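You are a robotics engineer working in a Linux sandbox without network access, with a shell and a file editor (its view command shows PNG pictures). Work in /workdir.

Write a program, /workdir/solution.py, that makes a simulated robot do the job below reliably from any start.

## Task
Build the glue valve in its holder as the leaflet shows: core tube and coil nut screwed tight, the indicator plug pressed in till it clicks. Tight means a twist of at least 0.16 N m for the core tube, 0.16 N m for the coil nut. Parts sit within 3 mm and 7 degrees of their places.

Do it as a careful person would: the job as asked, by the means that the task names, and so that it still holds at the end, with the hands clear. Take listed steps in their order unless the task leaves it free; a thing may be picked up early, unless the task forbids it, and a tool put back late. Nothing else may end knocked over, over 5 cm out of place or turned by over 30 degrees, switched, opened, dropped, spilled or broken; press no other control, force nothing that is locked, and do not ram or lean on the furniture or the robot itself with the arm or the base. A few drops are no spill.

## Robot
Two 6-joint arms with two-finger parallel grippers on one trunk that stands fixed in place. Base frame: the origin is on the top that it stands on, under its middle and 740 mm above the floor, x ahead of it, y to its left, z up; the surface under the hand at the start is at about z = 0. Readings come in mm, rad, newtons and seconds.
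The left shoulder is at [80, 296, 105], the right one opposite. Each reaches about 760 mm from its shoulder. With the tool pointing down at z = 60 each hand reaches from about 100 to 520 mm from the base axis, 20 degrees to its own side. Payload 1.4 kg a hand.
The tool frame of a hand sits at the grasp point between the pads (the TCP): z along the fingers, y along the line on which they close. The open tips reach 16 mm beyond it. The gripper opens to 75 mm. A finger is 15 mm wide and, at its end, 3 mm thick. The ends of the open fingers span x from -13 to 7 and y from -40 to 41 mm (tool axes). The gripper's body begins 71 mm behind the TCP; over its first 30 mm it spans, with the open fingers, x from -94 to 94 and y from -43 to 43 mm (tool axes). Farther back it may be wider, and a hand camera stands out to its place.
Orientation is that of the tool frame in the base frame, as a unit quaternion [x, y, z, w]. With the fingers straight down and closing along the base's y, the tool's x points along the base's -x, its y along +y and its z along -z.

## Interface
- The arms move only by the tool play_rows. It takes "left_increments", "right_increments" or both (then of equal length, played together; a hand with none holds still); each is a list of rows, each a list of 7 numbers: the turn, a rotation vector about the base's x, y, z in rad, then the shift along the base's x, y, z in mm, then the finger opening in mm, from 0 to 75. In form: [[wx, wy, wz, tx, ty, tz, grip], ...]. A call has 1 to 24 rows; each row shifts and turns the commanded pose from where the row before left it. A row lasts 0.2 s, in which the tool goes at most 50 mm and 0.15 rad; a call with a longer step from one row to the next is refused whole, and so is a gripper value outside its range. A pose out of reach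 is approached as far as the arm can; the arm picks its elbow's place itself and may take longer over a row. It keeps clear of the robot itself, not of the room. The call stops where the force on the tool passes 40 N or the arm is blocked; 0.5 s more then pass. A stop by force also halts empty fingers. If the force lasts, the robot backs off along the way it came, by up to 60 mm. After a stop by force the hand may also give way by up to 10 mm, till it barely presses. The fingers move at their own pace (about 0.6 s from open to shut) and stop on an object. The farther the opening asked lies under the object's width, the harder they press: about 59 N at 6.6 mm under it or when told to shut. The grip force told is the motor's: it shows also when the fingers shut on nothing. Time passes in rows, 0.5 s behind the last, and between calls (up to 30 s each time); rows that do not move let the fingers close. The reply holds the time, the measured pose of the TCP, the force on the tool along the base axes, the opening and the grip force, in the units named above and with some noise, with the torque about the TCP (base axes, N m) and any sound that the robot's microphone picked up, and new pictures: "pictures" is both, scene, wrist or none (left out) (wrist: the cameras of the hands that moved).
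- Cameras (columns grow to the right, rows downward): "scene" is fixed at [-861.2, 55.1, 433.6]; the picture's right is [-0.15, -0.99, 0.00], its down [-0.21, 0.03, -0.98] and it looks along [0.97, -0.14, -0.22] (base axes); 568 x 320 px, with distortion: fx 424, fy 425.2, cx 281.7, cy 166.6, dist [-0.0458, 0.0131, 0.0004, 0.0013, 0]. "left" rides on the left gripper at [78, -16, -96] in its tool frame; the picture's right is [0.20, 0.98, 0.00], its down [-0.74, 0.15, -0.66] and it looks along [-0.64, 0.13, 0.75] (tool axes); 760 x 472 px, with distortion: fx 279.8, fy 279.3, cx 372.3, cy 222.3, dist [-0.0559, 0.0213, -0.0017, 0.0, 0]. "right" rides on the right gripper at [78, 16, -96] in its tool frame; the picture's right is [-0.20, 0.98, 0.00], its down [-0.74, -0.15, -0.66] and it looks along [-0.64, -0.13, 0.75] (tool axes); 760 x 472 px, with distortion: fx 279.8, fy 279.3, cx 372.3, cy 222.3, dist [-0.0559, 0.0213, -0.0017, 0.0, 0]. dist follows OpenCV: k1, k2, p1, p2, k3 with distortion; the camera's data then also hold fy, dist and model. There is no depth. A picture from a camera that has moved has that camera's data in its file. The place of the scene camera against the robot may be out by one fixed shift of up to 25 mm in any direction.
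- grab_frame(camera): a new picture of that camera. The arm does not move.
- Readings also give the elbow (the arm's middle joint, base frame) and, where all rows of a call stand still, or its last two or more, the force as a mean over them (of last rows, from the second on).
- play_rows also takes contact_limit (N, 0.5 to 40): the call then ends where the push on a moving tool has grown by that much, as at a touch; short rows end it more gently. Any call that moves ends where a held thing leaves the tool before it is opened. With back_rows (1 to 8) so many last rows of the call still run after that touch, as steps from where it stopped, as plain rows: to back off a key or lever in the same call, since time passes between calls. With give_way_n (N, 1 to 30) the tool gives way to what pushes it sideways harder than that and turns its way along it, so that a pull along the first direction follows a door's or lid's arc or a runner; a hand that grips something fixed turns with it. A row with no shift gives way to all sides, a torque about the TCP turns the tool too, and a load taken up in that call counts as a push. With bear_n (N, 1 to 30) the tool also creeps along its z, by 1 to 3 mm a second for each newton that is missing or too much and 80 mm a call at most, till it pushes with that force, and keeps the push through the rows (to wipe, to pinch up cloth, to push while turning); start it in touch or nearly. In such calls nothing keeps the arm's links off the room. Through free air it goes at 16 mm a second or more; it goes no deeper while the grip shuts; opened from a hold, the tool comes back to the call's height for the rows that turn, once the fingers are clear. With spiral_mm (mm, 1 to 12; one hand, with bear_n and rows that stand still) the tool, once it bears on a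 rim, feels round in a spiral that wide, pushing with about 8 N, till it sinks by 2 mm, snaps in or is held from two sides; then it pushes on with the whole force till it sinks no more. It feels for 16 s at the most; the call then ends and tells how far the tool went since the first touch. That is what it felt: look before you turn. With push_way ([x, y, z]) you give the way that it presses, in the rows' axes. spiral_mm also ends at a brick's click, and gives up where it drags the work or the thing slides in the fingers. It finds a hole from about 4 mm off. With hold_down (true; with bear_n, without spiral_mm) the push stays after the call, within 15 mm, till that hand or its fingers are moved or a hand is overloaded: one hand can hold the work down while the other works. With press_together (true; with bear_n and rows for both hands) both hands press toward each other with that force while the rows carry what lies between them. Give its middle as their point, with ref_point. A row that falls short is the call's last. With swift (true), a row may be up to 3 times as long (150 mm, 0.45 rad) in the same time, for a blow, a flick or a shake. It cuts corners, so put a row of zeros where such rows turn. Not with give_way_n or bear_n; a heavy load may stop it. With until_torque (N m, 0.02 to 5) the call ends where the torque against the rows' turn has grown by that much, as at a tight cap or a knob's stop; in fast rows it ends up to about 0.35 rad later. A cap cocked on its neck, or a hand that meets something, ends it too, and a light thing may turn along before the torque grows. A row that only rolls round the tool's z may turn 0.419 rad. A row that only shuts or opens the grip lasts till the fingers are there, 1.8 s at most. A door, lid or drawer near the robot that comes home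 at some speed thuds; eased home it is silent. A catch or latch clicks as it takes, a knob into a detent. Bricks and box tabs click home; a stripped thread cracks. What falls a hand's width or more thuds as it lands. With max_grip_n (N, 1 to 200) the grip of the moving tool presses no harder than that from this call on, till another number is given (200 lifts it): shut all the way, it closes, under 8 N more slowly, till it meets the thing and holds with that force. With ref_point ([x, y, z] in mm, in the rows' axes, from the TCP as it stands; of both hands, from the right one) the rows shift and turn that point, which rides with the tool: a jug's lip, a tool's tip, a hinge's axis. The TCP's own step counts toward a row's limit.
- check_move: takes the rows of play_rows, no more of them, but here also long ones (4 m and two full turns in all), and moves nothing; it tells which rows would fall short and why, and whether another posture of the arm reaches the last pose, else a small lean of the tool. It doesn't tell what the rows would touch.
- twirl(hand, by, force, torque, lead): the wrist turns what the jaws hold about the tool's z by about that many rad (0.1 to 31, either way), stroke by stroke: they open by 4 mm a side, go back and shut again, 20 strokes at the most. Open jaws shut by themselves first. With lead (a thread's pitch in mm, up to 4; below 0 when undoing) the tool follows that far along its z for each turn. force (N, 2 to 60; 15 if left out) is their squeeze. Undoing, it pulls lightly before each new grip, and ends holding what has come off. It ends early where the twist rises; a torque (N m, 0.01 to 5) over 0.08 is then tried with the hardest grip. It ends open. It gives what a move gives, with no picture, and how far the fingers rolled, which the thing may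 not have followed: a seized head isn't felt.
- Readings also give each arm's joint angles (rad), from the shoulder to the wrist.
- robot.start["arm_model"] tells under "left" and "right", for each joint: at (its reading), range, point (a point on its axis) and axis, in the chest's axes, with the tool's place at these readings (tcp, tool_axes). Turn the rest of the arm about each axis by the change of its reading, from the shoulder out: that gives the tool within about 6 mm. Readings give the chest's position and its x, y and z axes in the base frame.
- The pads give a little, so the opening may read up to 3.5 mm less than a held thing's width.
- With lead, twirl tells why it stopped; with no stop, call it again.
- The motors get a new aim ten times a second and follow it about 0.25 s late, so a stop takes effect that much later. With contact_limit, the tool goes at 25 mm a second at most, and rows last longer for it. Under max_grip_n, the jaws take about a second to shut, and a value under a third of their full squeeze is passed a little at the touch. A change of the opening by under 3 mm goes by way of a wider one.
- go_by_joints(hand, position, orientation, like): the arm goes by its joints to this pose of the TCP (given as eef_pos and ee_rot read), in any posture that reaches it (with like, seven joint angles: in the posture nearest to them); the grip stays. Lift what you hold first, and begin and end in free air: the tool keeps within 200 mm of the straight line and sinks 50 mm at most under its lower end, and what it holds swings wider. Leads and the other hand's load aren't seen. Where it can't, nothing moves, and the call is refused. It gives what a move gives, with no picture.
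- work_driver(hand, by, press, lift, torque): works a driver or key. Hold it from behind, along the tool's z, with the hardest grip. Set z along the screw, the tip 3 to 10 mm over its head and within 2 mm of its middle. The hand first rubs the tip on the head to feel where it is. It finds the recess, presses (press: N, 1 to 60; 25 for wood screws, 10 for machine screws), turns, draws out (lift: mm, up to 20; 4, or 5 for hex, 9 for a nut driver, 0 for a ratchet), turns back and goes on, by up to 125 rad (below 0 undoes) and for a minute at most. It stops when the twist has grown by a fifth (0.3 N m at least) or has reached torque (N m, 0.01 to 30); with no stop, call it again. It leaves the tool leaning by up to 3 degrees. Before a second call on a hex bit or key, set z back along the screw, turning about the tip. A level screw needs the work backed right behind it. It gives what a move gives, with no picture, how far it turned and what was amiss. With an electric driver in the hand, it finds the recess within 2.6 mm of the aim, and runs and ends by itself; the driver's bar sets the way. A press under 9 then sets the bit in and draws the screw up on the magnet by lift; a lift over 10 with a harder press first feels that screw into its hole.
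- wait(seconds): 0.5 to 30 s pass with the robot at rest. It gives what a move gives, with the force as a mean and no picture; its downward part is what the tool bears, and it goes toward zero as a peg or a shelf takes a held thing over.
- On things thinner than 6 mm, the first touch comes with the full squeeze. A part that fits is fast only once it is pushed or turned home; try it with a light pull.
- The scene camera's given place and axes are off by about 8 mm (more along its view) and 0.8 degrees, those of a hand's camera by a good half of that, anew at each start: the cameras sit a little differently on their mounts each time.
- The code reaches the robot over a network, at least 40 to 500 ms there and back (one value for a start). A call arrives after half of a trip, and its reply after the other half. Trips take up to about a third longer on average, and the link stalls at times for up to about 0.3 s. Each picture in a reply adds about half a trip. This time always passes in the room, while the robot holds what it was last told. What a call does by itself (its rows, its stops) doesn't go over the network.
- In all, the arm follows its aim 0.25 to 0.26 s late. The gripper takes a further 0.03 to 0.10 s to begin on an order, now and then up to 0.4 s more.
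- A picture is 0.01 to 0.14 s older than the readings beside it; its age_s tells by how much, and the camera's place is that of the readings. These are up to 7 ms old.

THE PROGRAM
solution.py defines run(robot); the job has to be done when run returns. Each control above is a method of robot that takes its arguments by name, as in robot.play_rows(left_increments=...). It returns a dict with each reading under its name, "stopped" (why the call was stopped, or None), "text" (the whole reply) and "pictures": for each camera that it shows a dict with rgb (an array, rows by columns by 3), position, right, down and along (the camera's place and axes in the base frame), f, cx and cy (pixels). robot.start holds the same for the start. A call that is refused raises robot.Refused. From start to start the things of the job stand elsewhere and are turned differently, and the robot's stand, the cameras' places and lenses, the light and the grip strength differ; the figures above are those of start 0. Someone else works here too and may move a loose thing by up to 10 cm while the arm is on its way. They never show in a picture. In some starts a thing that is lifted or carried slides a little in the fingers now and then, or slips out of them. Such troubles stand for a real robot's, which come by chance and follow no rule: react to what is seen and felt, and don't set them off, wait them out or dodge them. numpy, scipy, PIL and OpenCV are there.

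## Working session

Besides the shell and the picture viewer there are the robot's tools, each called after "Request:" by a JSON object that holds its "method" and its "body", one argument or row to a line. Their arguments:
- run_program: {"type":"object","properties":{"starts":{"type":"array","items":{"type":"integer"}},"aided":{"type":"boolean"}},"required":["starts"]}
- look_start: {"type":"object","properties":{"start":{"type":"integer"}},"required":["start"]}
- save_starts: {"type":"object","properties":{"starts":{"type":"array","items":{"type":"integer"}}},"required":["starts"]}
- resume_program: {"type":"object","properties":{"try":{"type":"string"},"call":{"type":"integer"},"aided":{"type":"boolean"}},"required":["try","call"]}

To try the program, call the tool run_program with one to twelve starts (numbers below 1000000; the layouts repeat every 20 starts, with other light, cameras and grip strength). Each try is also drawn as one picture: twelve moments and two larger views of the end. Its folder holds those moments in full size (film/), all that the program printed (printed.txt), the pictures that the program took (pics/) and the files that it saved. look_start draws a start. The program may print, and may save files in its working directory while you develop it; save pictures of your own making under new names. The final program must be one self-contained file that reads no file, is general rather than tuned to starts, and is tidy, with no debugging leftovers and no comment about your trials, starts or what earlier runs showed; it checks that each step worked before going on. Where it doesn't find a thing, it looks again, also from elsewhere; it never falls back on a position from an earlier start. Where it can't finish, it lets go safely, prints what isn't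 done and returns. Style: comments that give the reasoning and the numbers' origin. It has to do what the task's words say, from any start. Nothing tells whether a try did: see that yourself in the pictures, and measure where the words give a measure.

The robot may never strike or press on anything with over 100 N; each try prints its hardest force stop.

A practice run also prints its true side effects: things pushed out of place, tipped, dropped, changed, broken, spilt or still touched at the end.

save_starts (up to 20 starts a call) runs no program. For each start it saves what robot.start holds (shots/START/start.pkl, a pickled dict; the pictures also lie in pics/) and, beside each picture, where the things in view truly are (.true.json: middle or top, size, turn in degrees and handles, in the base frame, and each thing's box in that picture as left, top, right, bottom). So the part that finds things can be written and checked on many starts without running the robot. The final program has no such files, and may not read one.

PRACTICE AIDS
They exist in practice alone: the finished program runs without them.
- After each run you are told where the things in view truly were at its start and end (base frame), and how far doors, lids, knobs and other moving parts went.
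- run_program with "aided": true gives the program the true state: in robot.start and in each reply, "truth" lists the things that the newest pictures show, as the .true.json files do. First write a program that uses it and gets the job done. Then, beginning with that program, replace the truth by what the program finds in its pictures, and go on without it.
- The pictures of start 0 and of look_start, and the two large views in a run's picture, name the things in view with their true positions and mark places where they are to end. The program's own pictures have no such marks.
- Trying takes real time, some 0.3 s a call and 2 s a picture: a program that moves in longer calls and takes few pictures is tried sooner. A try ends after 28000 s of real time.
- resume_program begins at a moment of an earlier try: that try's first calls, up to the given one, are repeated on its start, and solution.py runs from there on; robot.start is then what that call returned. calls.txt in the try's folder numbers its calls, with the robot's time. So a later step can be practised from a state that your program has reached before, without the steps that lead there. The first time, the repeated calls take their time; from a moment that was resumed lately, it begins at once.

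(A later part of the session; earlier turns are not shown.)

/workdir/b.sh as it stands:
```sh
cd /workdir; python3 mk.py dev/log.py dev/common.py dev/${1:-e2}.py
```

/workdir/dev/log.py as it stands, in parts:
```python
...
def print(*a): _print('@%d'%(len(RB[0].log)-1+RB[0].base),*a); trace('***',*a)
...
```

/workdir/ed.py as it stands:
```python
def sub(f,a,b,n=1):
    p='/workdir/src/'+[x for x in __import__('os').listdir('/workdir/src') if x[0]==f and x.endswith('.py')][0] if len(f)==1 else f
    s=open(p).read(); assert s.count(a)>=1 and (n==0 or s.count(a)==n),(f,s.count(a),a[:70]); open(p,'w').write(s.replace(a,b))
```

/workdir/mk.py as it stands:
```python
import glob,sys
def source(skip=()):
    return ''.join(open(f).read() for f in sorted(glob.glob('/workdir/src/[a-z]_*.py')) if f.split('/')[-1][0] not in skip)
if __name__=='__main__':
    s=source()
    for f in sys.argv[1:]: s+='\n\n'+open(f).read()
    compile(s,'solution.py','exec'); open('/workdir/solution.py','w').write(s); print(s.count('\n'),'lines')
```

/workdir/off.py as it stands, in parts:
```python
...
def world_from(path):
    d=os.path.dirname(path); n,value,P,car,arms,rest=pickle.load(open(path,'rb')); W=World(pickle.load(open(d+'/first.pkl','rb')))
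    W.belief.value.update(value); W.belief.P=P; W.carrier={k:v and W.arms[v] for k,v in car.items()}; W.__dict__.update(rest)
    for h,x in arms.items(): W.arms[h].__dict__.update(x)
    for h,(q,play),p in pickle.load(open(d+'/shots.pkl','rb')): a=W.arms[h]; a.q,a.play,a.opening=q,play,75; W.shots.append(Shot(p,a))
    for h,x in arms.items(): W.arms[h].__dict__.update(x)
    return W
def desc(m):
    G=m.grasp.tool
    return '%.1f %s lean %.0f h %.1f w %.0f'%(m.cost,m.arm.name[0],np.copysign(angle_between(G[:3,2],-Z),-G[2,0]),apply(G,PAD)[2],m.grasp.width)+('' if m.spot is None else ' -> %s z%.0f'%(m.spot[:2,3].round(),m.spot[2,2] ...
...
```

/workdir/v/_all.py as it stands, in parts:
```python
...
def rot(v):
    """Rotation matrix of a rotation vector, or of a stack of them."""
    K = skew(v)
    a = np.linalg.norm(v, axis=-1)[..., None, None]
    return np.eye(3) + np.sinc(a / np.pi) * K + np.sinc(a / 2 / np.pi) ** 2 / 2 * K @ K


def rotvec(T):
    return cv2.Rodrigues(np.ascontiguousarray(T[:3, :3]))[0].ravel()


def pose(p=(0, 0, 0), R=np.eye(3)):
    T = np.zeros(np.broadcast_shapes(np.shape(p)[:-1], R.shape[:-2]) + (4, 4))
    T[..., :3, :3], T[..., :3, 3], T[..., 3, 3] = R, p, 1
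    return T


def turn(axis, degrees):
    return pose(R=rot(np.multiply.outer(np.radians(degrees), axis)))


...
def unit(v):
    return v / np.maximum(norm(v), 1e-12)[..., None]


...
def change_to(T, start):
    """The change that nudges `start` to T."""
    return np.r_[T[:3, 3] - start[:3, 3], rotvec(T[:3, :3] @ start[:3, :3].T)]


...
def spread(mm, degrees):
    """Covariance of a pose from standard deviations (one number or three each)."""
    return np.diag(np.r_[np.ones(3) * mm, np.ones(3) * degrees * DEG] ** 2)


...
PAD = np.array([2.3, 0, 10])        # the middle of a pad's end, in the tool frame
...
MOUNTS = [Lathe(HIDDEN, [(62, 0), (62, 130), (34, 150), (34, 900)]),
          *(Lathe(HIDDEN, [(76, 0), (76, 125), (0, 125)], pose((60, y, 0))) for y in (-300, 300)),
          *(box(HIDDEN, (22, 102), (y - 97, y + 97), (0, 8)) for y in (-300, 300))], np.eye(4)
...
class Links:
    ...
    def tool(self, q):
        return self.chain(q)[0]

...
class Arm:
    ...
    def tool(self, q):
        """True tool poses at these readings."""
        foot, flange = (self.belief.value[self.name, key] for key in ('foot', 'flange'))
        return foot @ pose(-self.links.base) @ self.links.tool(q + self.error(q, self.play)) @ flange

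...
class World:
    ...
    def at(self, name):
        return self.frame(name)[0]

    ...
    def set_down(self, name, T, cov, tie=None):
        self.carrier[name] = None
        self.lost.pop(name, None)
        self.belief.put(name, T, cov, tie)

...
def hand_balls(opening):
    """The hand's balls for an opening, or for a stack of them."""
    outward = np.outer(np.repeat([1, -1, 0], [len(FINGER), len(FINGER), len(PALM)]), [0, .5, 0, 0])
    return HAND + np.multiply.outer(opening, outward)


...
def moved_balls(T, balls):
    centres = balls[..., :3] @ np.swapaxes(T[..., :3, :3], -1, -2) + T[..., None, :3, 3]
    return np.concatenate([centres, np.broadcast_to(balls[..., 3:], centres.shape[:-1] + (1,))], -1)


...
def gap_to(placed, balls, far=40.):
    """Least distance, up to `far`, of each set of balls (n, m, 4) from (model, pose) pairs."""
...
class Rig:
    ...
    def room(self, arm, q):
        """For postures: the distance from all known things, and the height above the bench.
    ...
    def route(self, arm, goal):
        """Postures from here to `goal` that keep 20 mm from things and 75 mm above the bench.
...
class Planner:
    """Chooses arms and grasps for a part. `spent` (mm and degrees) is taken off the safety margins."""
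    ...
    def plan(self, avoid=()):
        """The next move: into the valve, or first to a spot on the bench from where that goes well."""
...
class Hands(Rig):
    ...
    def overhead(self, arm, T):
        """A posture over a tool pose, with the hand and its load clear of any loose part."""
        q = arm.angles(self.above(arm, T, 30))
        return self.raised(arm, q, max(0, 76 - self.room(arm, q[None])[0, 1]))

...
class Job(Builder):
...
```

```bash
cd /workdir && cat src/g_world.py src/h_find.py
```

```text
# ---------------------------------------------------------------- the bench as it is seen

def tints(rgb):
    """log(red / green), log(blue / green) and log(green) of each pixel."""
    r, g, b = np.log(cv2.GaussianBlur(rgb.astype(np.float32), (0, 0), .7) + 6).transpose(2, 0, 1)
    return np.dstack([r - g, b - g, g])


def wood_among(tint, usual, within):
    return np.median(np.vstack([tint[(abs(tint - usual) < within).all(-1)], usual]), axis=0)


class Shot(View):
    """A hand camera's picture, with the stance of the arm that took it."""

    def __init__(self, picture, arm):
        self.arm, self.stance = arm, (arm.q, arm.play)
        self.hand, self.seen = hand_model(round(arm.opening)), {}
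        super().__init__(picture, np.eye(4))
        self.refresh()

    def refresh(self):
        self.frame = self.arm.camera_frame(*self.stance)
        self.T = self.frame[0]
        self.own_hand = self.hand, self.arm.tool_frame(*self.stance)[0]

    def paints(self):
        """The paint of each pixel.

        Told by its tints less the wood's own in this picture: so taken, they hardly change with
        the light or the colour cast. In one camera the wood's hue stays within 0.03 and 0.05.
        """
        tint = tints(self.rgb)
        hand = cv2.dilate(self.coarse_cast([self.own_hand]), np.ones((7, 7))) > 0
        red, blue, light = (tint - wood_among(tint[~hand], self.arm.wood, (.06, .1, .6))).transpose(2, 0, 1)
        rules = {HIDDEN: hand, BLUE: (red < -.35) & (blue > .5), RED: (red > .1) & (red + .5 * blue > .2),
                 BRASS: (blue < -.25) & (light > -1.3), BLACK: light + np.minimum(red - blue, 0) < -1.15, GREY: blue - red > .17}
        return np.select(list(rules.values()), list(rules), WOOD).astype(np.uint8)


class World:
    """The arms and the things, as far as they have been seen."""

    def __init__(self, start):
        self.belief = Belief({**Arm.blocks('right'), **Arm.blocks('left'), **dict.fromkeys(MODELS, 6)})
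        self.arms = {name: Arm(name, start, self.belief) for name in HANDS}
        self.lost = {}                  # for each thing that has to be looked for: where it was last
        self.shots = []                 # the pictures that were taken to look round
        self.clutter = np.full((71, 141), 999.)
        self.carrier = {}               # for each known thing: the arm that holds it, or None
        self.chance = np.random.default_rng(0)      # so that a second try differs from the first

    def other(self, arm):
        return next(other for other in self.arms.values() if other is not arm)

    def frame(self, name):
        arm = self.carrier[name]
        return self.belief.frame(name, arm.tool_frame() if arm else self.belief.ground())

    def at(self, name):
        return self.frame(name)[0]

    def last_seen(self, name):
        return self.lost[name] if name in self.lost else self.at(name)

    def placed(self, but=()):
        return [(MODELS[name], self.at(name)) for name in self.carrier if name not in but] + [MOUNTS]

    def set_down(self, name, T, cov, tie=None):
        self.carrier[name] = None
        self.lost.pop(name, None)
        self.belief.put(name, T, cov, tie)

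    def lose(self, name):
        if name in self.carrier:
            self.lost[name] = self.at(name)
            del self.carrier[name]

    def is_gone(self, shot, name):
        """Whether a picture shows bare wood, and none of its edges, where a thing should be."""
        if name in shot.seen and shot.seen[name].quality > .4:
            return False
        middle = middle_of(name)[0]
        points = apply(self.at(name), middle + .7 * (part_points(name)[:, :3] - middle))
        shown = shot.shows(points, self.hiding(shot, but=[name]))
        return shown.mean() > .7 and np.mean(label_at(shot.paints, shot.pixels(points[None, shown])) == WOOD) > .9

    def wood_at(self, spots, paints=lambda shot: shot.paints):
        """For spots on the bench, the pictures' vote: from 1 (all show wood) to -1 (all show something else)."""
        votes = []
        for shot in self.shots:
            shot.refresh()
            paint = label_at(paints(shot), shot.pixels(np.insert(spots.astype(float), 2, 0, -1)))
            votes.append(np.select([paint == WOOD, paint != HIDDEN], [1, -1], 0))
        return np.sum(votes, 0) / np.maximum(np.count_nonzero(votes, 0), 1)

    def map_clutter(self):
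        """For the bench in cells of 10 mm: how far it is to the next thing that is none of the job's."""
        spots = 10 * np.mgrid[-70:71, 0:71].T[..., ::-1]
        apart = gap_to(self.placed(), spots[..., None, :] @ np.eye(2, 4) + [0, 0, 5, 0]) > 20
        strange = cv2.morphologyEx(np.uint8(apart & (self.wood_at(spots, self.unexplained) < -.5)), cv2.MORPH_OPEN, np.ones((3, 3)))
        self.clutter = 10 * cv2.distanceTransform(1 - strange, cv2.DIST_L2, 5) - 5

    def gap_to_clutter(self, balls):
        """Such things are taken to be 75 mm high."""
        x, y = np.moveaxis(np.rint(balls[..., :2] / 10 + [0, 70]).clip(0, [70, 140]).astype(int), -1, 0)
        return (np.maximum(self.clutter[x, y], balls[..., 2] - 75) - balls[..., 3]).min(-1)

    def looseness(self, name, T):
        """How far a thing that was just found may be from its stance: on the holder's plate it may lean."""
        middle = apply(T, middle_of(name)[0])
        leans = name in PARTS and gap_to([(MODELS['holder'], self.at('holder'))], moved_balls(T, part_points(name))[None]) < 6
        cov = spread((5, 5, 5), (10, 10, 10)) if leans else spread((5, 5, .1), (.1, .1, 10))
        return carry(T[:3, 3] - middle) @ cov @ carry(T[:3, 3] - middle).T

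    def unexplained(self, shot, name=None):
        """A picture's paints, less what the known things (but one) account for."""
        shot.refresh()
        drawn, paints = shot.coarse_cast(self.placed(but=[name])), shot.paints.copy()
        near = lambda mask, pixels: cv2.dilate(mask.astype(np.uint8), np.ones((2 * pixels + 1,) * 2)) > 0
        for paint, seen in *zip(*[(BLUE, BRASS, GREY, BLACK, RED)] * 2), (MIRROR, GREY), (MIRROR, BRASS):
            paints[near(drawn == paint, 3) & (paints == seen)] = HIDDEN
        paints[np.where(paints == WOOD, drawn > 0, near(drawn == HIDDEN, 10))] = HIDDEN
        return paints

    def may_have_turned(self, name, degrees):
        """Allow for an unseen turn of a part about its own axis."""
        axes = twice(self.belief.value[name])
        self.belief.loosen(name, axes @ spread(0, (0, 0, degrees)) @ axes.T)

    def respin(self, name, up):
        """Turn a round part's frame about its axis till its x points most toward `up`."""
        up = up @ self.at(name)[:3, :2]
        if name in ROUND and norm(up) > .3:
            self.belief.value[name] = self.belief.value[name] @ turn(Z, heading(up))

    def hiding(self, shot, but=()):
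        hands = [shot.own_hand] + [(hand_model(round(arm.opening)), arm.T) for arm in self.arms.values() if arm is not shot.arm]
        return hands + self.placed(but)

    def fit(self, shot, name, extra=0.):
        """Look for a known thing where it should be; `extra` widens the search."""
        shot.refresh()
        frame, hiding = self.frame(name), self.hiding(shot, but=[name])
        T, cov = frame[0], self.belief.cov(against(frame, shot.frame)) + self.blur(shot, name, frame[0]) + extra
        return Fit(shot, MODELS[name], T, cov, hiding)

    def slip(self, name):
        """How a held part may slide and turn between the pads (covariance in the tool's axes)."""
        held = self.belief.value[name]
        down = self.carrier[name].T[2, :3] * [1, 0, 1]
        cov = spread((2, .03, 2), (.1, 5, .1))
        cov[:3, :3] += 3 ** 2 * np.outer(down, down)
        return carry(held[:3, 3] - PAD) @ cov @ carry(held[:3, 3] - PAD).T

    @staticmethod
    def blur(shot, name, T):
        """What no number of edge points removes: a fifth of a pixel, and 0.2 mm in the model's size."""
        corners = corners_of(MODELS[name])
        lever, size = T[:3, :3] @ corners.mean(0), np.sort(np.ptp(corners, axis=0))[1] / 2
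        sight = T[:3, 3] + lever - shot.eye
        cov = spread(.2 * norm(sight) / shot.K[0, 0], .2 + np.degrees(.1 / size))
        cov[:3, :3] += (.2 / size) ** 2 * np.outer(sight, sight)
        return carry(-lever) @ cov @ carry(-lever).T

    def absorb(self, shot, name, fit):
        frame = self.frame(name)
        damp = inv(np.eye(6) + fit.info @ self.blur(shot, name, frame[0]))
        self.belief.learn(against(frame, shot.frame), damp @ fit.info, damp @ fit.pull)
        shot.refresh()

    def refit(self, shot, name, fit, guesses):
        """The fit of a held part, or a clearly better one: slid down by some mm, and with `slip` scaled."""
        tool, held, slip = shot.arm.T, self.belief.value[name], self.slip(name)
        best = max(1.3 * fit.quality, .38), fit, held, 0
        for mm, scale in guesses:
            self.belief.value[name] = moved = pose(-mm * unit(tool[2, :3] * [1, 0, 1])) @ held
            slid = self.fit(shot, name, scale * twice(tool) @ slip @ twice(tool).T)
            if slid.count >= 25 and slid.quality > best[0]:
                best = slid.quality, slid, moved, scale
        _, fit, self.belief.value[name], scale = best
        self.belief.loosen(name, scale * slip)
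        return fit

    def track(self, shot, names=None):
        """Fit the known things, the surest first. Leaves each one's quality in shot.seen."""
        doubt = {name: self.belief.cov(against(self.frame(name), shot.frame))[:3, :3].trace() for name in self.carrier}
        for name in sorted(names or doubt, key=lambda name: (name != 'holder', doubt[name])):
            if name == 'leaflet' or name != 'holder' and norm(self.at(name)[:3, 3] - shot.eye) > 380:
                continue
            fit = self.fit(shot, name)
            if self.carrier[name] is shot.arm:
                fit = self.refit(shot, name, fit, [(0, 1)])
                # In the valve too little of a part shows to tell a far slip from chance.
                if fit.quality < .4 and not (at_valve(self, name) and depth_of(self, name) > STEPS[name].clear + 5):
                    fit = self.refit(shot, name, fit, [(6, 1), (12, 1), (18, 1), (0, 9)])
            if fit.count >= 20:
                shot.seen[name] = fit
                if fit.quality > .35 and fit.surprise < 5:
                    self.absorb(shot, name, fit)

    def review(self, shots, names):
        """Track things in earlier pictures; in each, the arm had a rest error of its own."""
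        for shot in shots:
            self.belief.fade((shot.arm.name, 'rest'), 0, np.diag(REST_SD ** 2))
            self.track(shot, names)
            self.belief.fade((shot.arm.name, 'rest'), 0, np.diag(REST_SD ** 2))

    def attach(self, name, arm):
        """From now on a thing goes with this arm's tool, or (None) stays on the bench."""
        frame, parent = self.frame(name), arm.tool_frame() if arm else self.belief.ground()
        self.belief.put(name, inv(parent[0]) @ frame[0], np.zeros((6, 6)), twice(parent[0]).T @ against(frame, parent))
        self.carrier[name] = arm

    def grasped(self, name, arm):
        """The fingers have shut: that moves a part to their middle and its axis into their plane."""
        self.attach(name, arm)
        held = self.belief.value[name]
        if abs(held[1, 2]) > .7:            # from end to end
            return self.belief.loosen(name, spread(1, 2))
        lever = held[:3, 2] * (held[:3, 2] @ (PAD - held[:3, 3]))
        self.belief.loosen(name, carry(-lever) @ spread((.25, 1, .25), (2, 1, 2)) @ carry(-lever).T)
        A = np.array([carry(lever)[1] / .2, np.r_[0, 0, 0, np.cross(held[:3, 2], Y)] / (.5 * DEG)])
        miss = -np.array([(held[1, 3] + lever[1]) / .2, held[1, 2] / (.5 * DEG)])
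        self.belief.learn(np.eye(len(self.belief.P))[self.belief.rows[name]], A.T @ A, A.T @ miss)

    def learn_camera(self, arm, pictures):
        """From pictures of the bench: the wood's tints, and the camera's place by the two fingertips.

        The brightest value of each pixel over several pictures leaves the dark fingers on a
        clean ground. The end of a finger, as it shows, is 6.5 mm ahead of the TCP, 1.6 mm
        outside its pad and 16 mm along the tool.
        """
        arm.wood = np.median([wood_among(tints(p['rgb']), (.15, -.3, 5), (.14, .2, .6)) for p in pictures], axis=0)
        key = arm.name, 'camera'
        given = self.belief.value[key]
        view = View({**pictures[0], 'rgb': np.max([p['rgb'] for p in pictures], axis=0)}, given)
        tips = np.array([[6.5, s * (arm.opening / 2 + 1.6), 16] for s in (1, -1)])
        seen = [finger_end(view.lab[..., 0], *uv) for uv in view.pixels(tips).astype(int)]
        tips, seen, normals = np.repeat(tips, 2, 0), np.repeat(seen, 2, 0), np.tile(np.eye(2), (2, 1))
        G = np.eye(len(self.belief.P))[self.belief.rows[key]]
        change = np.zeros(6)
        for _ in range(4):
            view.T = nudge(given, change)
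            A = -view.sensitivity(tips, normals, view.eye) / .3         # good to 0.3 pixels
            pull = A.T @ (((seen - view.pixels(tips)) * normals).sum(1) / .3 + A @ change)
            change = np.linalg.solve(A.T @ A + inv(self.belief.cov(G)), pull)
        self.belief.learn(G, A.T @ A, pull)


def finger_end(lightness, u, v, zoom=6):
    """The highest pixel of the dark wedge that comes into the patch round (u, v) from below."""
    patch = cv2.resize(lightness[v - 45:v + 60, u - 50:u + 50], None, fx=zoom, fy=zoom, interpolation=cv2.INTER_CUBIC)
    level = (np.percentile(patch[-10 * zoom:], 3) + np.median(patch)) / 2
    for _ in range(2):
        labels = cv2.connectedComponents((patch < level).astype(np.uint8))[1]
        rows, columns = np.nonzero(labels == np.bincount(labels[-5 * zoom:].ravel(), minlength=2)[1:].argmax() + 1)
        y = rows.min()
        x = columns[rows < y + 2.5 * zoom].mean()
        near = patch[max(y - 5 * zoom, 0):y + 10 * zoom, max(int(x) - 8 * zoom, 0):int(x) + 8 * zoom]
        level = np.percentile(near, [3, 70]).mean()
    return np.array([u - 50, v - 45]) + (np.array([x, y]) + .5) / zoom - .5


# ---------------------------------------------------------------- finding things

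KEY = {**dict.fromkeys(MODELS, GREY), 'holder': RED, 'rack': BLACK, 'coil': BLACK, 'body': BLUE, 'nozzle': BRASS, 'nut': BRASS}

IN_RACK = {'spring': 24, 'plug': 21}        # the height of the part's foot in one of the rack's four holes

# What a pixel (column: the paint seen) says for a thing that has a paint there (row). Steel
# mirrors the wood. The first row is for a margin round the thing, where it should have ended.
#                wood blue brass grey black red hidden
GAIN = {WOOD: [0, -1, -1, -1, -1, -1, -.1],
        BLUE: [-1, 1, -.5, .2, .3, -.5, 0],
        BRASS: [-.7, -.5, 1, -.3, 0, -.2, 0],
        GREY: [-.25, -.5, -.5, 1, 0, -.5, 0],
        BLACK: [-1, -.3, .2, .2, 1, -.3, 0],
        RED: [-.7, -.5, 0, 0, .2, 1, 0],
        MIRROR: [0, -.5, 0, .7, 0, -.5, 0]}


def blobs(mask):
    """Middle and size (pixels) of each connected patch of a mask."""
    mask = cv2.morphologyEx(mask.astype(np.uint8), cv2.MORPH_OPEN, np.ones((2, 2)))
    stats, middles = cv2.connectedComponentsWithStats(cv2.morphologyEx(mask, cv2.MORPH_CLOSE, np.ones((5, 5))))[2:]
    return zip(middles[1:], stats[1:, cv2.CC_STAT_AREA])


def middle_of(name):
    corners = corners_of(MODELS[name])
    return (corners.min(0) + corners.max(0)) / 2, norm(np.ptp(corners, axis=0)) / 2


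def resting(name, R, spot=(0, 0)):
    """The pose in which a thing, turned by R, touches the bench with its middle over a spot."""
    return pose(np.r_[spot - apply(R, middle_of(name)[0])[:2], -apply(R, corners_of(MODELS[name]))[:, 2].min()]) @ R


def ways_to_rest(name):
    """How a thing can be turned when it rests on the bench: upright first, then lying with its x up."""
    upright, lying, over = turn(Y, (0, -90, 180))
    return {'holder': [upright], 'rack': [upright], 'needle': [lying],
            'tube': [upright, turn(Y, -99.5)],                  # on its collar's rim and its shoulder
            'coil': [upright, lying, over, *turn(Y, 9) @ turn(X, (-90, 90))]       # rolled onto its socket
            }.get(name, [upright, lying, over] + [*turn(X, (-90, 90))] * (name not in ROUND))


@functools.lru_cache
def stances(name, lean=0):
    """The same as poses, at turns 20 degrees apart; with `lean`, the lying ones with an end propped up."""
    return [resting(name, spin @ turn(Y, lean) @ R) for R in ways_to_rest(name) if not lean or abs(R[2, 2]) < .5
            for spin in turn(Z, [0] if name in ROUND and abs(R[2, 2]) > .9 else range(0, 360, 20))]


Sighting = collections.namedtuple('Sighting', 'merit T shot views usual')     # views: in how many its edges fit


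class Finder:
    """Looks for one thing in some pictures: first by its paints, then by its edges."""

    def __init__(self, world, name, shots, near, within):
        self.world, self.name, self.shots, self.near, self.within = world, name, shots, near, within
        self.middle, self.radius = middle_of(name)
        self.paints = {shot: world.unexplained(shot, name) for shot in shots}

    def match(self, shot, T, reach):
        """How well the thing's paints agree with a picture (up to 1), and its pose, best shifted by
        up to `reach` sixteenths of its radius."""
        middle = apply(T, self.middle)
        centre, step = shot.pixels(middle), self.radius * shot.K[0, 0] / max((middle - shot.eye) @ shot.T[:3, 2], 50) / 16
        grid = lambda n: centre + step * np.mgrid[-n:n + 1, -n:n + 1].T
        drawn = cast([(MODELS[self.name], T)], shot.eye, shot.rays(grid(19)).reshape(-1, 3))[1].reshape(39, 39)
        seen = label_at(self.paints[shot], grid(19 + reach))
        margin = cv2.dilate(drawn, np.ones((7, 7))).astype(bool) & ~cv2.dilate(drawn, np.ones((3, 3))).astype(bool)
        total = lambda values, mask: cv2.matchTemplate(np.float32(values), np.float32(mask), cv2.TM_CCORR)
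        mean = lambda paint, mask: total(np.take(GAIN[paint], seen), mask) / np.maximum(total(seen != HIDDEN, mask), .6 * mask.sum() + .1)
        weights = np.sqrt(np.bincount(drawn[drawn > 0]))        # small patches, like the red inlet, tell the turn
        scores = mean(0, margin) + sum(mean(paint, drawn == paint) * w / weights.sum() for paint, w in enumerate(weights) if w)
        best = np.unravel_index(scores.argmax(), scores.shape)
        return scores[best], pose(shot.at_height(grid(reach)[best], middle[2]) - middle) @ T

    def guesses(self, shot):
        """For each patch of the thing's main paint and of about its size, the stances that match best."""
        leaflet = [(MODELS[name], self.world.at(name)) for name in self.world.carrier if name == 'leaflet']
        for centre, pixels in blobs(self.paints[shot] == KEY[self.name]):
            spot = shot.at_height(centre, 15)
            sight = spot - shot.eye
            size = np.sqrt(pixels) * (sight @ shot.T[:3, 2]) / shot.K[0, 0] / self.radius
            within = min(400 + 4 * self.radius, first_hit(leaflet, shot.eye, unit(sight)[None])[0])
            if norm(sight) < within and .25 < size < 2.2 and pixels > 20 and norm(spot[:2] - self.near) < self.within:
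                # On the holder's plate a part is 8 mm higher; across its edge a round one leans.
                outside = (abs(apply(inv(self.world.at('holder')), spot)[:2]) - (62, 44)).max() if self.name in PARTS else 99
                for floor, lean in [(0, 0)] + [(8, 0)] * int(outside < 0) + [(0, 17), (0, -17)] * int(abs(outside) < 25 and self.name in ROUND):
                    poses = [pose(shot.at_height(centre, m[2] + floor) - m) @ T for T in stances(self.name, lean) for m in [apply(T, self.middle)]
                             if self.name != 'holder' or T[:3, 1] @ spot > 0]       # its lettering faces the worker
                    yield from sorted((self.match(shot, T, 8) for T in poses), key=lambda match: -match[0] * self.usual(match[1]))[:3]

    def seats(self):
        """Sightings of the spring or the plug in the rack's holes.

        The white leaflet may be right behind them, so clear edges are enough; an empty hole's fit to 0.37 in the mean.
        """
        for x in (-66, -22, 22, 66) if self.name in IN_RACK and 'rack' in self.world.carrier else ():
            T = self.world.at('rack') @ pose((x, 0, IN_RACK[self.name]))
            points = apply(T, part_points(self.name)[:, :3])
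            size = {shot: shot.shows(points, self.world.hiding(shot, but=[self.name])).mean() / norm(shot.eye - T[:3, 3]) for shot in self.shots}
            shots = [shot for shot in sorted(size, key=size.get, reverse=True)[:3] if size[shot] >= max(size.values()) / 2]
            edges, poses = map(np.array, zip(*(self.check(shot, T) for shot in shots)))
            if edges.mean() > .45 or edges.max() > .36 and self.scores(T).max() > .15:
                yield Sighting(edges.mean(), poses[edges.argmax()], shots[edges.argmax()], (edges > .36).sum(), True)

    def spots(self):
        """The likeliest poses on the bench, each with the picture that gave it."""
        guesses = [(score, T, shot) for shot in self.shots for score, T in self.guesses(shot) if score > .1]
        things, distinct = self.world.placed(but=[self.name, 'holder']), []
        for _, T, shot in sorted(guesses, key=lambda guess: -guess[0]):
            if len(distinct) < 20 and not any(self.alike(T, other) for other, _ in distinct):
                distinct += [(T, shot)] * int(gap_to(things, moved_balls(T, part_points(self.name))[None])[0] > -7)
        for T, shot in sorted(distinct, key=lambda guess: -self.scores(guess[0]).sum() * self.usual(guess[0]))[:6]:
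            middle = pose(apply(T, self.middle))
            turned = [self.match(shot, middle @ spin @ inv(middle) @ T, 3) for spin in turn(Z, range(-15, 16, 5))]
            yield max(turned, key=lambda match: match[0])[1], shot

    def scores(self, T):
        """The paints' agreement in each picture; those from afar count less."""
        return np.array([self.match(shot, T, 5)[0] * min(1, 350 / norm(shot.eye - T[:3, 3])) ** 2 for shot in self.shots])

    def alike(self, T, other):
        turned = angle_between(T[:3, 2], other[:3, 2]) if self.name in ROUND else norm(rotvec(T @ inv(other))) / DEG
        return turned < 25 and norm(apply(T, self.middle) - apply(other, self.middle)) < min(self.radius / 2, 15)

    def usual(self, T):
        """Of stances that look much alike, the one in which such a thing is laid out is the likelier."""
        as_laid_out = abs(T[2, 2] - ways_to_rest(self.name)[0][2, 2]) < .1 and T[2, 3] > IN_RACK.get(self.name, 0) - 5
        return 1.25 if as_laid_out else 1

    def check(self, shot, T):
        """Lay the model on the picture's edges. Gives their quality and the pose, at the same height."""
        cov = self.world.belief.cov(against((T, 0), shot.frame)) + self.world.looseness(self.name, T)
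        fit = Fit(shot, MODELS[self.name], T, cov, self.world.hiding(shot, but=[self.name]))
        was, found = apply(T, self.middle), apply(fit.T, self.middle)
        spin = turn(Z, rotvec(fit.T @ inv(T))[2] / DEG)
        return fit.quality * min(1, fit.count / 30), pose(shot.at_height(shot.pixels(found), was[2])) @ spin @ pose(-was) @ T

    def on_bench(self):
        """Sightings on the bench. The edges of other things fit to 0.35 at most."""
        for T, shot in self.spots():
            quality, T = self.check(shot, T)
            paint = self.scores(T)
            others = [self.shots[k] for k in np.argsort(-paint)[:3] if paint[k] > .1 and self.shots[k] is not shot]
            edges = np.array([quality] + [self.check(other, T)[0] for other in others[:2]])
            if edges.max() > .36 and paint.max() > .15:
                yield Sighting(edges.mean() * paint.clip(-.1).sum() * self.usual(T), T, shot, (edges > .36).sum(), self.usual(T) > 1)

    def best(self):
        found = self.shots and (list(self.seats()) or list(self.on_bench()))
        return max(found, key=lambda sighting: sighting.merit, default=None)

    def accept(self, sighting):
        T, first, world = sighting.T, sighting.shot, self.world
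        aside = np.sqrt(world.belief.cov(against((T, 0), first.frame)).diagonal()[:2].max())
        world.set_down(self.name, T, world.looseness(self.name, T) + spread((aside, aside, 0), 0))
        world.review(sorted(self.shots, key=lambda shot: (shot is not first, shot.arm is not first.arm, norm(shot.eye - T[:3, 3]))), [self.name])


def find_leaflet(world):
    """It stands behind the holder, facing the same way: a footprint with wood before and beside it."""
    cell, best = 5, []
    spots = np.mgrid[-450:451:cell, 0:451:cell].T
    shape = np.ones((22, 96), np.float32)           # 110 x 480 mm
    shape[6:, 6:-6] = -.5
    for yaw in range(-12, 13, 2):
        T = world.at('holder') @ turn(Z, yaw)
        wood = world.wood_at(apply(T, np.insert(spots, 2, 0, -1))[..., :2]).astype(np.float32)
        _, score, _, (u, v) = cv2.minMaxLoc(cv2.matchTemplate(wood, shape, cv2.TM_CCORR))
        best.append((score / abs(shape).sum(), T @ pose((*spots[v, u] + [47.5 * cell, 5.5 * cell + 96], 0))))
    return max(best, key=lambda found: found[0])[1]
```

```bash
cd /workdir && cat > dev/p1.py <<'EOF'
def run(robot):
    g=Job(robot); W=g.world; arm=W.arms['left']
    T=pose((172.65,263.77,6.3),np.array([[0,-.52,-.85],[0,.85,-.52],[1,0,0.]])); T[:3,:3]=rot(rotvec(T))
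    here=arm.links.tool(arm.q)
    for h,lean in ((20,-120),(30,-120),(20,-112.5),(20,-105),(20,-97.5),(20,-90)):
        out=[]
        for d in (0,6,12,18,24,32,40):
            G=pose(d*unit(np.array([-83,52,0.])))@T@pose(h*Z)@turn(Z,0)@turn(Y,180-lean)@pose(-PAD)
            if G[2,2]>-.3: G=pose(d*unit(np.array([-83,52,0.])))@T@pose(h*Z)@turn(Z,180)@turn(Y,180-lean)@pose(-PAD)
            G=pose(3*Z)@G
            path=[here,pose((60,0,90))@G,pose(30*Z)@G,G]
            rows=[[*map(float,np.roll(change_to(b,a),3)),25.] for a,b in zip(path,path[1:])]
            r=robot.check_move(left_increments=rows)
            balls=moved_balls(np.array([pose(30*Z)@G,G]),hand_balls(25))
            print(h,lean,d,gap_to([MOUNTS],balls).round(),r['text'][:200].replace('\n',' ') if isinstance(r,dict) else r)
EOF
python3 mk.py dev/p1.py
```

```text
2211 lines
```

Request:
{"method": "run_program", "body": {
  "starts": [32]
}}

```text
start 32: the program ran to its end; ended at 10 s after 42 calls; force stops 0; side effects: none; picture: runs/043_start32/film.png
truly, at the start (base frame, mm): valve body middle [255.0, -168.0, 18.0], turned 26.0 degrees; brass nozzle middle [210.0, -15.0, 17.0], turned 115.0 degrees; armature needle middle [143.0, 248.0, 6.0], turned -58.0 degrees; round coil middle [488.0, -172.0, 18.0], turned -136.0 degrees; core tube middle [189.0, -64.0, 33.0], turned 34.0 degrees; coil nut middle [258.0, -340.0, 8.0], turned 151.0 degrees; indicator plug middle [281.0, 64.0, 39.0], turned -25.0 degrees; shim carton middle [233.0, 445.0, 26.0], turned -45.0 degrees; valve parts block middle [222.0, 91.0, 15.0], turned -25.0 degrees; leaflet middle [498.0, 116.0, 133.0], turned -45.0 degrees; grease tub middle [764.0, -85.0, 37.0], turned -45.0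 degrees; clogged element middle [760.0, -527.0, 32.0], turned -45.0 degrees
truly, at the end (base frame, mm): valve body middle [255.0, -168.0, 18.0], turned 26.0 degrees; brass nozzle middle [210.0, -15.0, 17.0], turned 115.0 degrees; armature needle middle [143.0, 248.0, 6.0], turned -58.0 degrees; round coil middle [488.0, -172.0, 18.0], turned -136.0 degrees; core tube middle [189.0, -64.0, 33.0], turned 34.0 degrees; coil nut middle [258.0, -340.0, 8.0], turned 151.0 degrees; indicator plug middle [281.0, 64.0, 39.0], turned -25.0 degrees; shim carton middle [233.0, 445.0, 26.0], turned -45.0 degrees; valve parts block middle [222.0, 91.0, 15.0], turned -25.0 degrees; leaflet middle [498.0, 116.0, 133.0], turned -45.0 degrees; grease tub middle [764.0, -85.0, 37.0], turned -45.0 degrees; clogged element middle [760.0, -527.0, 32.0], turned -45.0 degrees
posture reaches the last pose from here; it does with the tool turned by [-0.26
20 -97.5 18 [-16. -21.] left hand would fall short: row 2, 3 (row 2: the arm would meet the robot's body; short by 20.0 mm and 0.0 rad; no clear posture reaches the last pose from here; it does with the tool turned by [-0.26
20 -97.5 24 [-17. -22.] left hand would fall short: row 2, 3 (row 2: the arm would meet the robot's body; short by 26.0 mm and 0.0 rad; no clear posture reaches the last pose from here; it does with the tool turned by [-0.26
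20 -97.5 32 [-19. -26.] left hand would fall short: row 2, 3 (row 2: the arm would meet the robot's body; short by 34.0 mm and 0.0 rad; no clear posture reaches the last pose from here; it does with the tool turned by [-0.14
20 -97.5 40 [-26. -31.] left hand would fall short: row 2, 3 (row 2: the arm would meet the robot's body; short by 44.0 mm and 0.0 rad; no clear posture reaches the last pose from here; it does with the tool turned by [-0.27
20 -90 0 [-11. -22.] left hand would fall short: row 2, 3 (row 2: the arm would meet the robot's body; short by 11.0 mm and 0.0 rad; no clear posture reaches the last pose from here; it does with the tool turned by [-0.26
20 -90 6 [-15. -26.] left hand would fall short: row 2, 3 (row 2: the arm would meet the robot's body; short by 16.0 mm and 0.0 rad; no clear posture reaches the last pose from here; it does with the tool turned by [-0.26
20 -90 12 [-15. -30.] left hand would fall short: row 2, 3 (row 2: the arm would meet the robot's body; short by 21.0 mm and 0.0 rad; no clear posture reaches the last pose from here; it does with the tool turned by [-0.14
20 -90 18 [-15. -30.] left hand would fall short: row 2, 3 (row 2: the arm would meet the robot's body; short by 28.0 mm and 0.0 rad; no clear posture reaches the last pose from here; it does with the tool turned by [-0.27
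20 -90 24 [-19. -30.] left hand would fall short: row 2, 3 (row 2: the arm would meet the robot's body; short by 33.0 mm and 0.0 rad; no clear posture reaches the last pose from here; it does with the tool turned by [-0.27
20 -90 32 [-26. -36.] left hand would fall short: row 2, 3 (row 2: the arm would meet the robot's body; short by 40.0 mm and 0.0 rad; no clear posture reaches the last pose from here; it does with the tool turned by [-0.27
20 -90 40 [-33. -42.] left hand would fall short: row 2, 3 (row 2: the arm would meet the robot's body; short by 48.0 mm and 0.0 rad; no clear posture reaches the last pose from here)
```

```bash
cd /workdir && cut -c1-150 runs/043_start32/printed.txt | head -32
```

```text
20 -120 0 [14. -3.] every row is in reach
20 -120 6 [ 8. -6.] every row is in reach
20 -120 12 [ 2. -6.] every row is in reach
20 -120 18 [-4. -6.] every row is in reach
20 -120 24 [-10.  -9.] every row is in reach
20 -120 32 [-17. -15.] left hand would fall short: row 2 (row 2: the arm would meet the robot's body; short by 4.0 mm and 0.0 rad; another posture of 
20 -120 40 [-25. -20.] left hand would fall short: row 2, 3 (row 2: the arm would meet the robot's body; short by 17.0 mm and 0.0 rad; another posture
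30 -120 0 [ 9. -5.] every row is in reach
30 -120 6 [ 3. -6.] every row is in reach
30 -120 12 [-3. -6.] every row is in reach
30 -120 18 [-9. -9.] left hand would fall short: row 2 (row 2: the arm would meet the robot's body; short by 4.0 mm and 0.0 rad; another posture of th
30 -120 24 [-15. -14.] left hand would fall short: row 2 (row 2: the arm would meet the robot's body; short by 14.0 mm and 0.0 rad; another posture of
30 -120 32 [-23. -20.] left hand would fall short: row 2 (row 2: the arm would meet the robot's body; short by 29.0 mm and 0.0 rad; another posture of
30 -120 40 [-31. -26.] left hand would fall short: row 2, 3 (row 2: the arm would meet the robot's body; short by 45.0 mm and 0.0 rad; no clear postur
20 -112.5 0 [14. -9.] every row is in reach
20 -112.5 6 [ 8. -9.] every row is in reach
20 -112.5 12 [ 2. -9.] every row is in reach
20 -112.5 18 [-4. -9.] every row is in reach
20 -112.5 24 [-9. -9.] left hand would fall short: row 2 (row 2: the arm would meet the robot's body; short by 7.0 mm and 0.0 rad; another posture of 
20 -112.5 32 [-17. -15.] left hand would fall short: row 2 (row 2: the arm would meet the robot's body; short by 19.0 mm and 0.0 rad; another posture 
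20 -112.5 40 [-25. -21.] left hand would fall short: row 2, 3 (row 2: the arm would meet the robot's body; short by 29.0 mm and 0.0 rad; another postu
20 -105 0 [  8. -14.] every row is in reach
20 -105 6 [  3. -14.] every row is in reach
20 -105 12 [ -1. -14.] left hand would fall short: row 2 (row 2: the arm would meet the robot's body; short by 4.0 mm and 0.0 rad; another posture of 
20 -105 18 [ -6. -14.] left hand would fall short: row 2, 3 (row 2: the arm would meet the robot's body; short by 11.0 mm and 0.0 rad; another posture
20 -105 24 [-10. -15.] left hand would fall short: row 2, 3 (row 2: the arm would meet the robot's body; short by 17.0 mm and 0.0 rad; no clear postur
20 -105 32 [-17. -21.] left hand would fall short: row 2, 3 (row 2: the arm would meet the robot's body; short by 28.0 mm and 0.0 rad; no clear postur
20 -105 40 [-25. -23.] left hand would fall short: row 2, 3 (row 2: the arm would meet the robot's body; short by 37.0 mm and 0.0 rad; no clear postur
20 -97.5 0 [ -1. -21.] every row is in reach
20 -97.5 6 [ -6. -21.] left hand would fall short: row 2, 3 (row 2: the arm would meet the robot's body; short by 8.0 mm and 0.0 rad; no clear posture
20 -97.5 12 [-11. -21.] left hand would fall short: row 2, 3 (row 2: the arm would meet the robot's body; short by 15.0 mm and 0.0 rad; no clear postu
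20 -97.5 18 [-16. -21.] left hand would fall short: row 2, 3 (row 2: the arm would meet the robot's body; short by 20.0 mm and 0.0 rad; no clear postu
```

View /workdir/runs/043_start32/film.png

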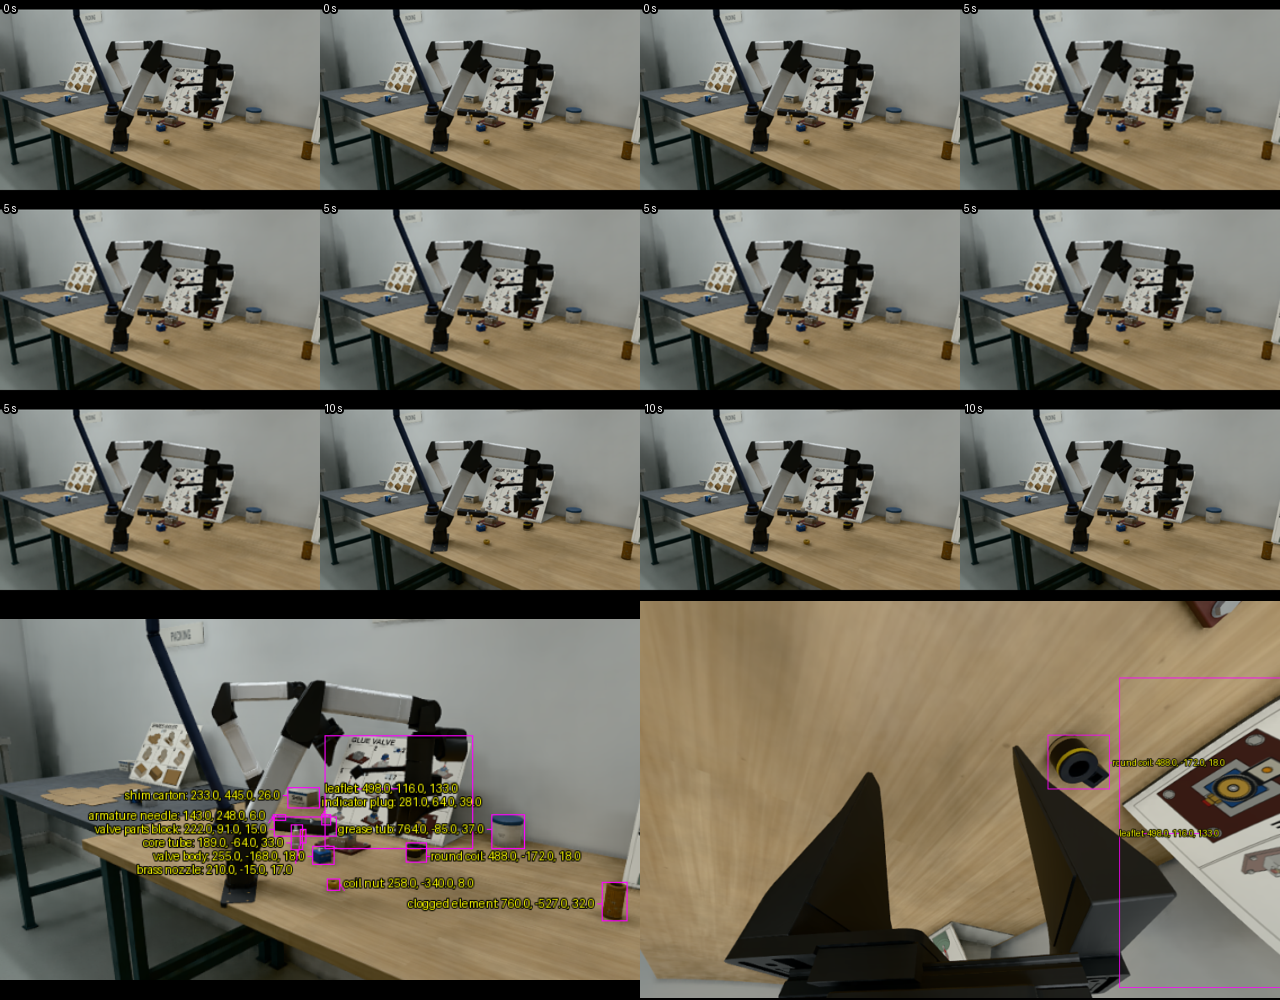

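```bash
cd /workdir && cat ed.py && python3 - <<'EOF'
from ed import *
sub('c',"[(76, 0), (76, 125), (0, 125)]","[(76, 0), (76, 105), (0, 105)]")
EOF
cat > a24.py <<'EOF'
from a6 import *
for ck in sys.argv[1:]:
    W=world_from(ck); n='needle'; T=W.at(n); print(ck,T[:3,3].round(),T[:3,2].round(2))
    for dx in (0,-5,-10,-15):
        W=world_from(ck); W.set_down(n,pose((dx,0,0))@T,spread(1,1)); out=''
        try:
            for k in range(3):
                m=Planner(W,n).plan(); out+=' | '+desc(m)
                if not k:
                    g=Job.__new__(Job); g.world=W; a=m.arm
                    for b in W.arms.values(): b.q=b.home
                    a.opening=m.grasp.width+12; q=g.overhead(a,W.at(n)@m.grasp.tool); out+=' route %d %s'%(len(g.route(a,q)),g.room(a,q[None]).round())
                if m.spot is None: break
                W.set_down(n,m.spot,spread(1,1))
        except Trouble as e: out+=str(e)
        print(dx,out,flush=True)
EOF
ls runs/*_start12/ck_needle.pkl runs/*_start32/ck_needle.pkl runs/*_start52/ck_needle.pkl; python3 a24.py runs/038_start52/ck_needle.pkl runs/036_start32/ck_needle.pkl
```

```text
def sub(f,a,b,n=1):
    p='/workdir/src/'+[x for x in __import__('os').listdir('/workdir/src') if x[0]==f and x.endswith('.py')][0] if len(f)==1 else f
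    s=open(p).read(); assert s.count(a)>=1 and (n==0 or s.count(a)==n),(f,s.count(a),a[:70]); open(p,'w').write(s.replace(a,b))
runs/035_start12/ck_needle.pkl
runs/036_start32/ck_needle.pkl
runs/038_start52/ck_needle.pkl
runs/038_start52/ck_needle.pkl [173. 264.   6.] [-0.85 -0.52 -0.  ]
0  | 18.4 l lean -113 h 28.7 w 13 -> [215. 248.] z0 route 4 [[25. 89.]] | 11.9 l lean 68 h 31.3 w 13
-5  | 20.1 l lean -113 h 18.7 w 13 -> [215. 248.] z0 route 4 [[26. 89.]] | 11.9 l lean 68 h 31.3 w 13
-10  | 20.7 l lean -113 h 18.7 w 13 -> [215. 248.] z0 route 4 [[23. 91.]] | 11.9 l lean 68 h 31.3 w 13
-15  | 30.1 l lean -120 h 18.2 w 13 -> [206. 315.] z0 route 4 [[23. 93.]] | 11.7 l lean 68 h 31.3 w 13
runs/036_start32/ck_needle.pkl [174. 262.   6.] [-0.85 -0.53 -0.  ]
0  | 18.6 l lean -113 h 28.7 w 13 -> [227. 229.] z0 route 4 [[26. 90.]] | 12.1 l lean 68 h 31.3 w 13
-5  | 19.7 l lean -120 h 28.2 w 13 -> [204. 237.] z0 route 4 [[26. 92.]] | 12.6 r lean -60 h 31.8 w 13
-10  | 20.3 l lean -120 h 28.2 w 13 -> [204. 237.] z0 route 4 [[24. 95.]] | 12.6 r lean -60 h 31.8 w 13
-15  | 21.8 l lean -120 h 18.2 w 13 -> [204. 237.] z0 route 4 [[24. 94.]] | 12.6 r lean -60 h 31.8 w 13
```

```bash
cd /workdir && grep CHECKPOINT runs/038_start52/trace.txt runs/036_start32/trace.txt; grep -n "\*\*\*" runs/039_start58/trace.txt | tail -12; grep CHECKPOINT runs/039_start58/trace.txt; cat dev/resume.txt
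```

```text
runs/038_start52/trace.txt:CHECKPOINT body 109
runs/038_start52/trace.txt:CHECKPOINT nozzle 142
runs/038_start52/trace.txt:CHECKPOINT needle 189
runs/036_start32/trace.txt:CHECKPOINT body 53
runs/036_start32/trace.txt:CHECKPOINT nozzle 109
runs/036_start32/trace.txt:CHECKPOINT needle 152
runs/036_start32/trace.txt:CHECKPOINT spring 331
runs/036_start32/trace.txt:CHECKPOINT tube 384
runs/036_start32/trace.txt:CHECKPOINT coil 572
runs/036_start32/trace.txt:CHECKPOINT nut 621
runs/036_start32/trace.txt:CHECKPOINT plug 889
runs/036_start32/trace.txt:CHECKPOINT check 933
105:*** tube: no free way for the left arm
108:*** tube: no free way for the left arm
111:*** tube: no free way for the left arm
114:*** tube: no free way for the left arm
117:*** tube: no free way for the left arm
120:*** tube: no free way for the left arm
123:*** tube: no free way for the left arm
126:*** tube: no free way for the left arm
129:*** tube: no free way for the left arm
132:*** tube: no free way for the left arm
133:*** Not done: tube, coil, nut, plug (the tube is not in place)
134:*** real 817 cpu 104 sim 696.8
CHECKPOINT body 44
CHECKPOINT nozzle 86
CHECKPOINT needle 130
CHECKPOINT spring 173
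CHECKPOINT tube 245
/workdir/runs/039_start51/ck_nozzle.pkl nozzle
/workdir/runs/039_start47/ck_nut.pkl nut
/workdir/runs/039_start66/ck_nozzle.pkl nozzle
/workdir/runs/039_start69/ck_coil.pkl coil
```

```bash
cd /workdir && cat > dev/resume.txt <<'EOF'
/workdir/runs/038_start52/ck_needle.pkl needle
/workdir/runs/039_start47/ck_nut.pkl nut
/workdir/runs/039_start69/ck_coil.pkl coil
/workdir/runs/039_start58/ck_tube.pkl tube
EOF
./b.sh e4
```

```text
2327 lines
```

Request:
{"method": "resume_program", "body": {
  "try": "038_start52",
  "call": 189,
  "aided": true
}}

```text
start 52: the program ran to its end; ended at 698 s after 148 calls; force stops 0; side effects: none; picture: runs/044_start52/film.png
truly, at the start (base frame, mm): valve body middle [255.0, -168.0, 18.0], turned 26.0 degrees; brass nozzle middle [210.0, -15.0, 17.0], turned 115.0 degrees; armature needle middle [143.0, 248.0, 6.0], turned -58.0 degrees; round coil middle [488.0, -172.0, 18.0], turned -136.0 degrees; core tube middle [189.0, -64.0, 33.0], turned 34.0 degrees; coil nut middle [258.0, -340.0, 8.0], turned 151.0 degrees; indicator plug middle [281.0, 64.0, 39.0], turned -25.0 degrees; shim carton middle [233.0, 445.0, 26.0], turned -45.0 degrees; valve parts block middle [222.0, 91.0, 15.0], turned -25.0 degrees; leaflet middle [498.0, 116.0, 133.0], turned -45.0 degrees; grease tub middle [764.0, -85.0, 37.0], turned -45.0 degrees; clogged element middle [760.0, -527.0, 32.0], turned -45.0 degrees
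truly, at the end (base frame, mm): valve body middle [320.0, -72.0, 44.0], turned -45.0 degrees; armature needle middle [314.0, -68.0, 62.0], turned 65.0 degrees; return spring middle [241.0, 82.0, 33.0], turned -25.0 degrees; round coil middle [488.0, -172.0, 18.0], turned -136.0 degrees; core tube middle [189.0, -64.0, 33.0], turned 34.0 degrees; coil nut middle [258.0, -340.0, 8.0], turned 151.0 degrees; indicator plug middle [281.0, 64.0, 39.0], turned -25.0 degrees; valve parts block middle [222.0, 91.0, 15.0], turned -25.0 degrees; leaflet middle [498.0, 116.0, 133.0], turned -45.0 degrees
@0 /workdir/runs/038_start52/ck_needle.pkl
@215 plan needle 19.2 left lean -113.0 at [173. 260.   6.] [221. 279.   6.]
@337 real 187 cpu 16 sim 698.1
```

Request:
{"method": "resume_program", "body": {
  "try": "039_start69",
  "call": 594,
  "aided": true
}}

```text
start 69: the program ran to its end; ended at 1183 s after 78 calls; force stops 0; side effects: none; picture: runs/045_start69/film.png
truly, at the start (base frame, mm): valve body middle [548.0, 134.0, 18.0], turned 138.0 degrees; brass nozzle middle [347.0, -65.0, 17.0], turned -90.0 degrees; armature needle middle [430.0, -114.0, 8.0], turned 65.0 degrees; return spring middle [412.0, -6.0, 33.0], turned -81.0 degrees; round coil middle [457.0, -232.0, 18.0], turned -86.0 degrees; core tube middle [290.0, -235.0, 33.0], turned 51.0 degrees; coil nut middle [314.0, -2.0, 8.0], turned 46.0 degrees; indicator plug middle [418.0, -50.0, 39.0], turned -81.0 degrees; leaflet middle [607.0, -225.0, 133.0], turned -86.0 degrees; valve parts block middle [408.0, 15.0, 15.0], turned -81.0 degrees; shim carton middle [680.0, 250.0, 26.0], turned -90.0 degrees; grease tub middle [680.0, -500.0, 37.0], turned -90.0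 degrees
truly, at the end (base frame, mm): valve body middle [375.0, -177.0, 44.0], turned -91.0 degrees; round coil middle [475.0, -273.0, 16.0], turned -44.0 degrees; core tube middle [375.0, -170.0, 85.0], turned 46.0 degrees; coil nut middle [314.0, -2.0, 8.0], turned 46.0 degrees; indicator plug middle [418.0, -50.0, 39.0], turned -81.0 degrees; leaflet middle [608.0, -225.0, 133.0], turned -85.0 degrees; valve parts block middle [408.0, 15.0, 15.0], turned -81.0 degrees; grease tub middle [680.0, -500.0, 37.0], turned -90.0 degrees; exchange valve middle [295.0, 720.0, 23.0], turned -90.0 degrees; brown mailer right inner wall middle [210.0, 868.0, 2.0], turned to 0.0 degrees (shut 90.0, open 0.0)
truly, parts that move: brown mailer right inner wall turns from 90 (shut) to 0 (open) degrees: 0 at the start, 0 to 0 on the way, 0 at the end
@0 /workdir/runs/039_start69/ck_coil.pkl
@576 coil: neither hand can take the coil where it is
@584 coil: neither hand can take the coil where it is
@589 coil: neither hand can take the coil where it is
@597 coil: neither hand can take the coil where it is
@602 coil: neither hand can take the coil where it is
@606 coil: neither hand can take the coil where it is
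@610 coil: neither hand can take the coil where it is
@618 coil: neither hand can take the coil where it is
@623 coil: neither hand can take the coil where it is
@631 coil: neither hand can take the coil where it is
@636 coil: neither hand can take the coil where it is
@644 coil: neither hand can take the coil where it is
@644 Traceback (most recent call last):
  File "solution.py", line 2324, in run
    for name in PARTS[PARTS.index(first):PARTS.index(last)+1]: g.assemble(name)
                                                               ~~~~~~~~~~^^^^^^
  File "solution.py", line 2272, in assemble
    TAG[0]=name; checkpoint(g,name); _assemble(g,name); t=g.robot.truth.get(name)
                                     ~~~~~~~~~^^^^^^^^
  File "solution.py", line 2166, in assemble
    raise Trouble('the %s is not in place' % name)
<run_path>.Trouble: the coil is not in place

@644 real 200 cpu 64 sim 1183.3
```

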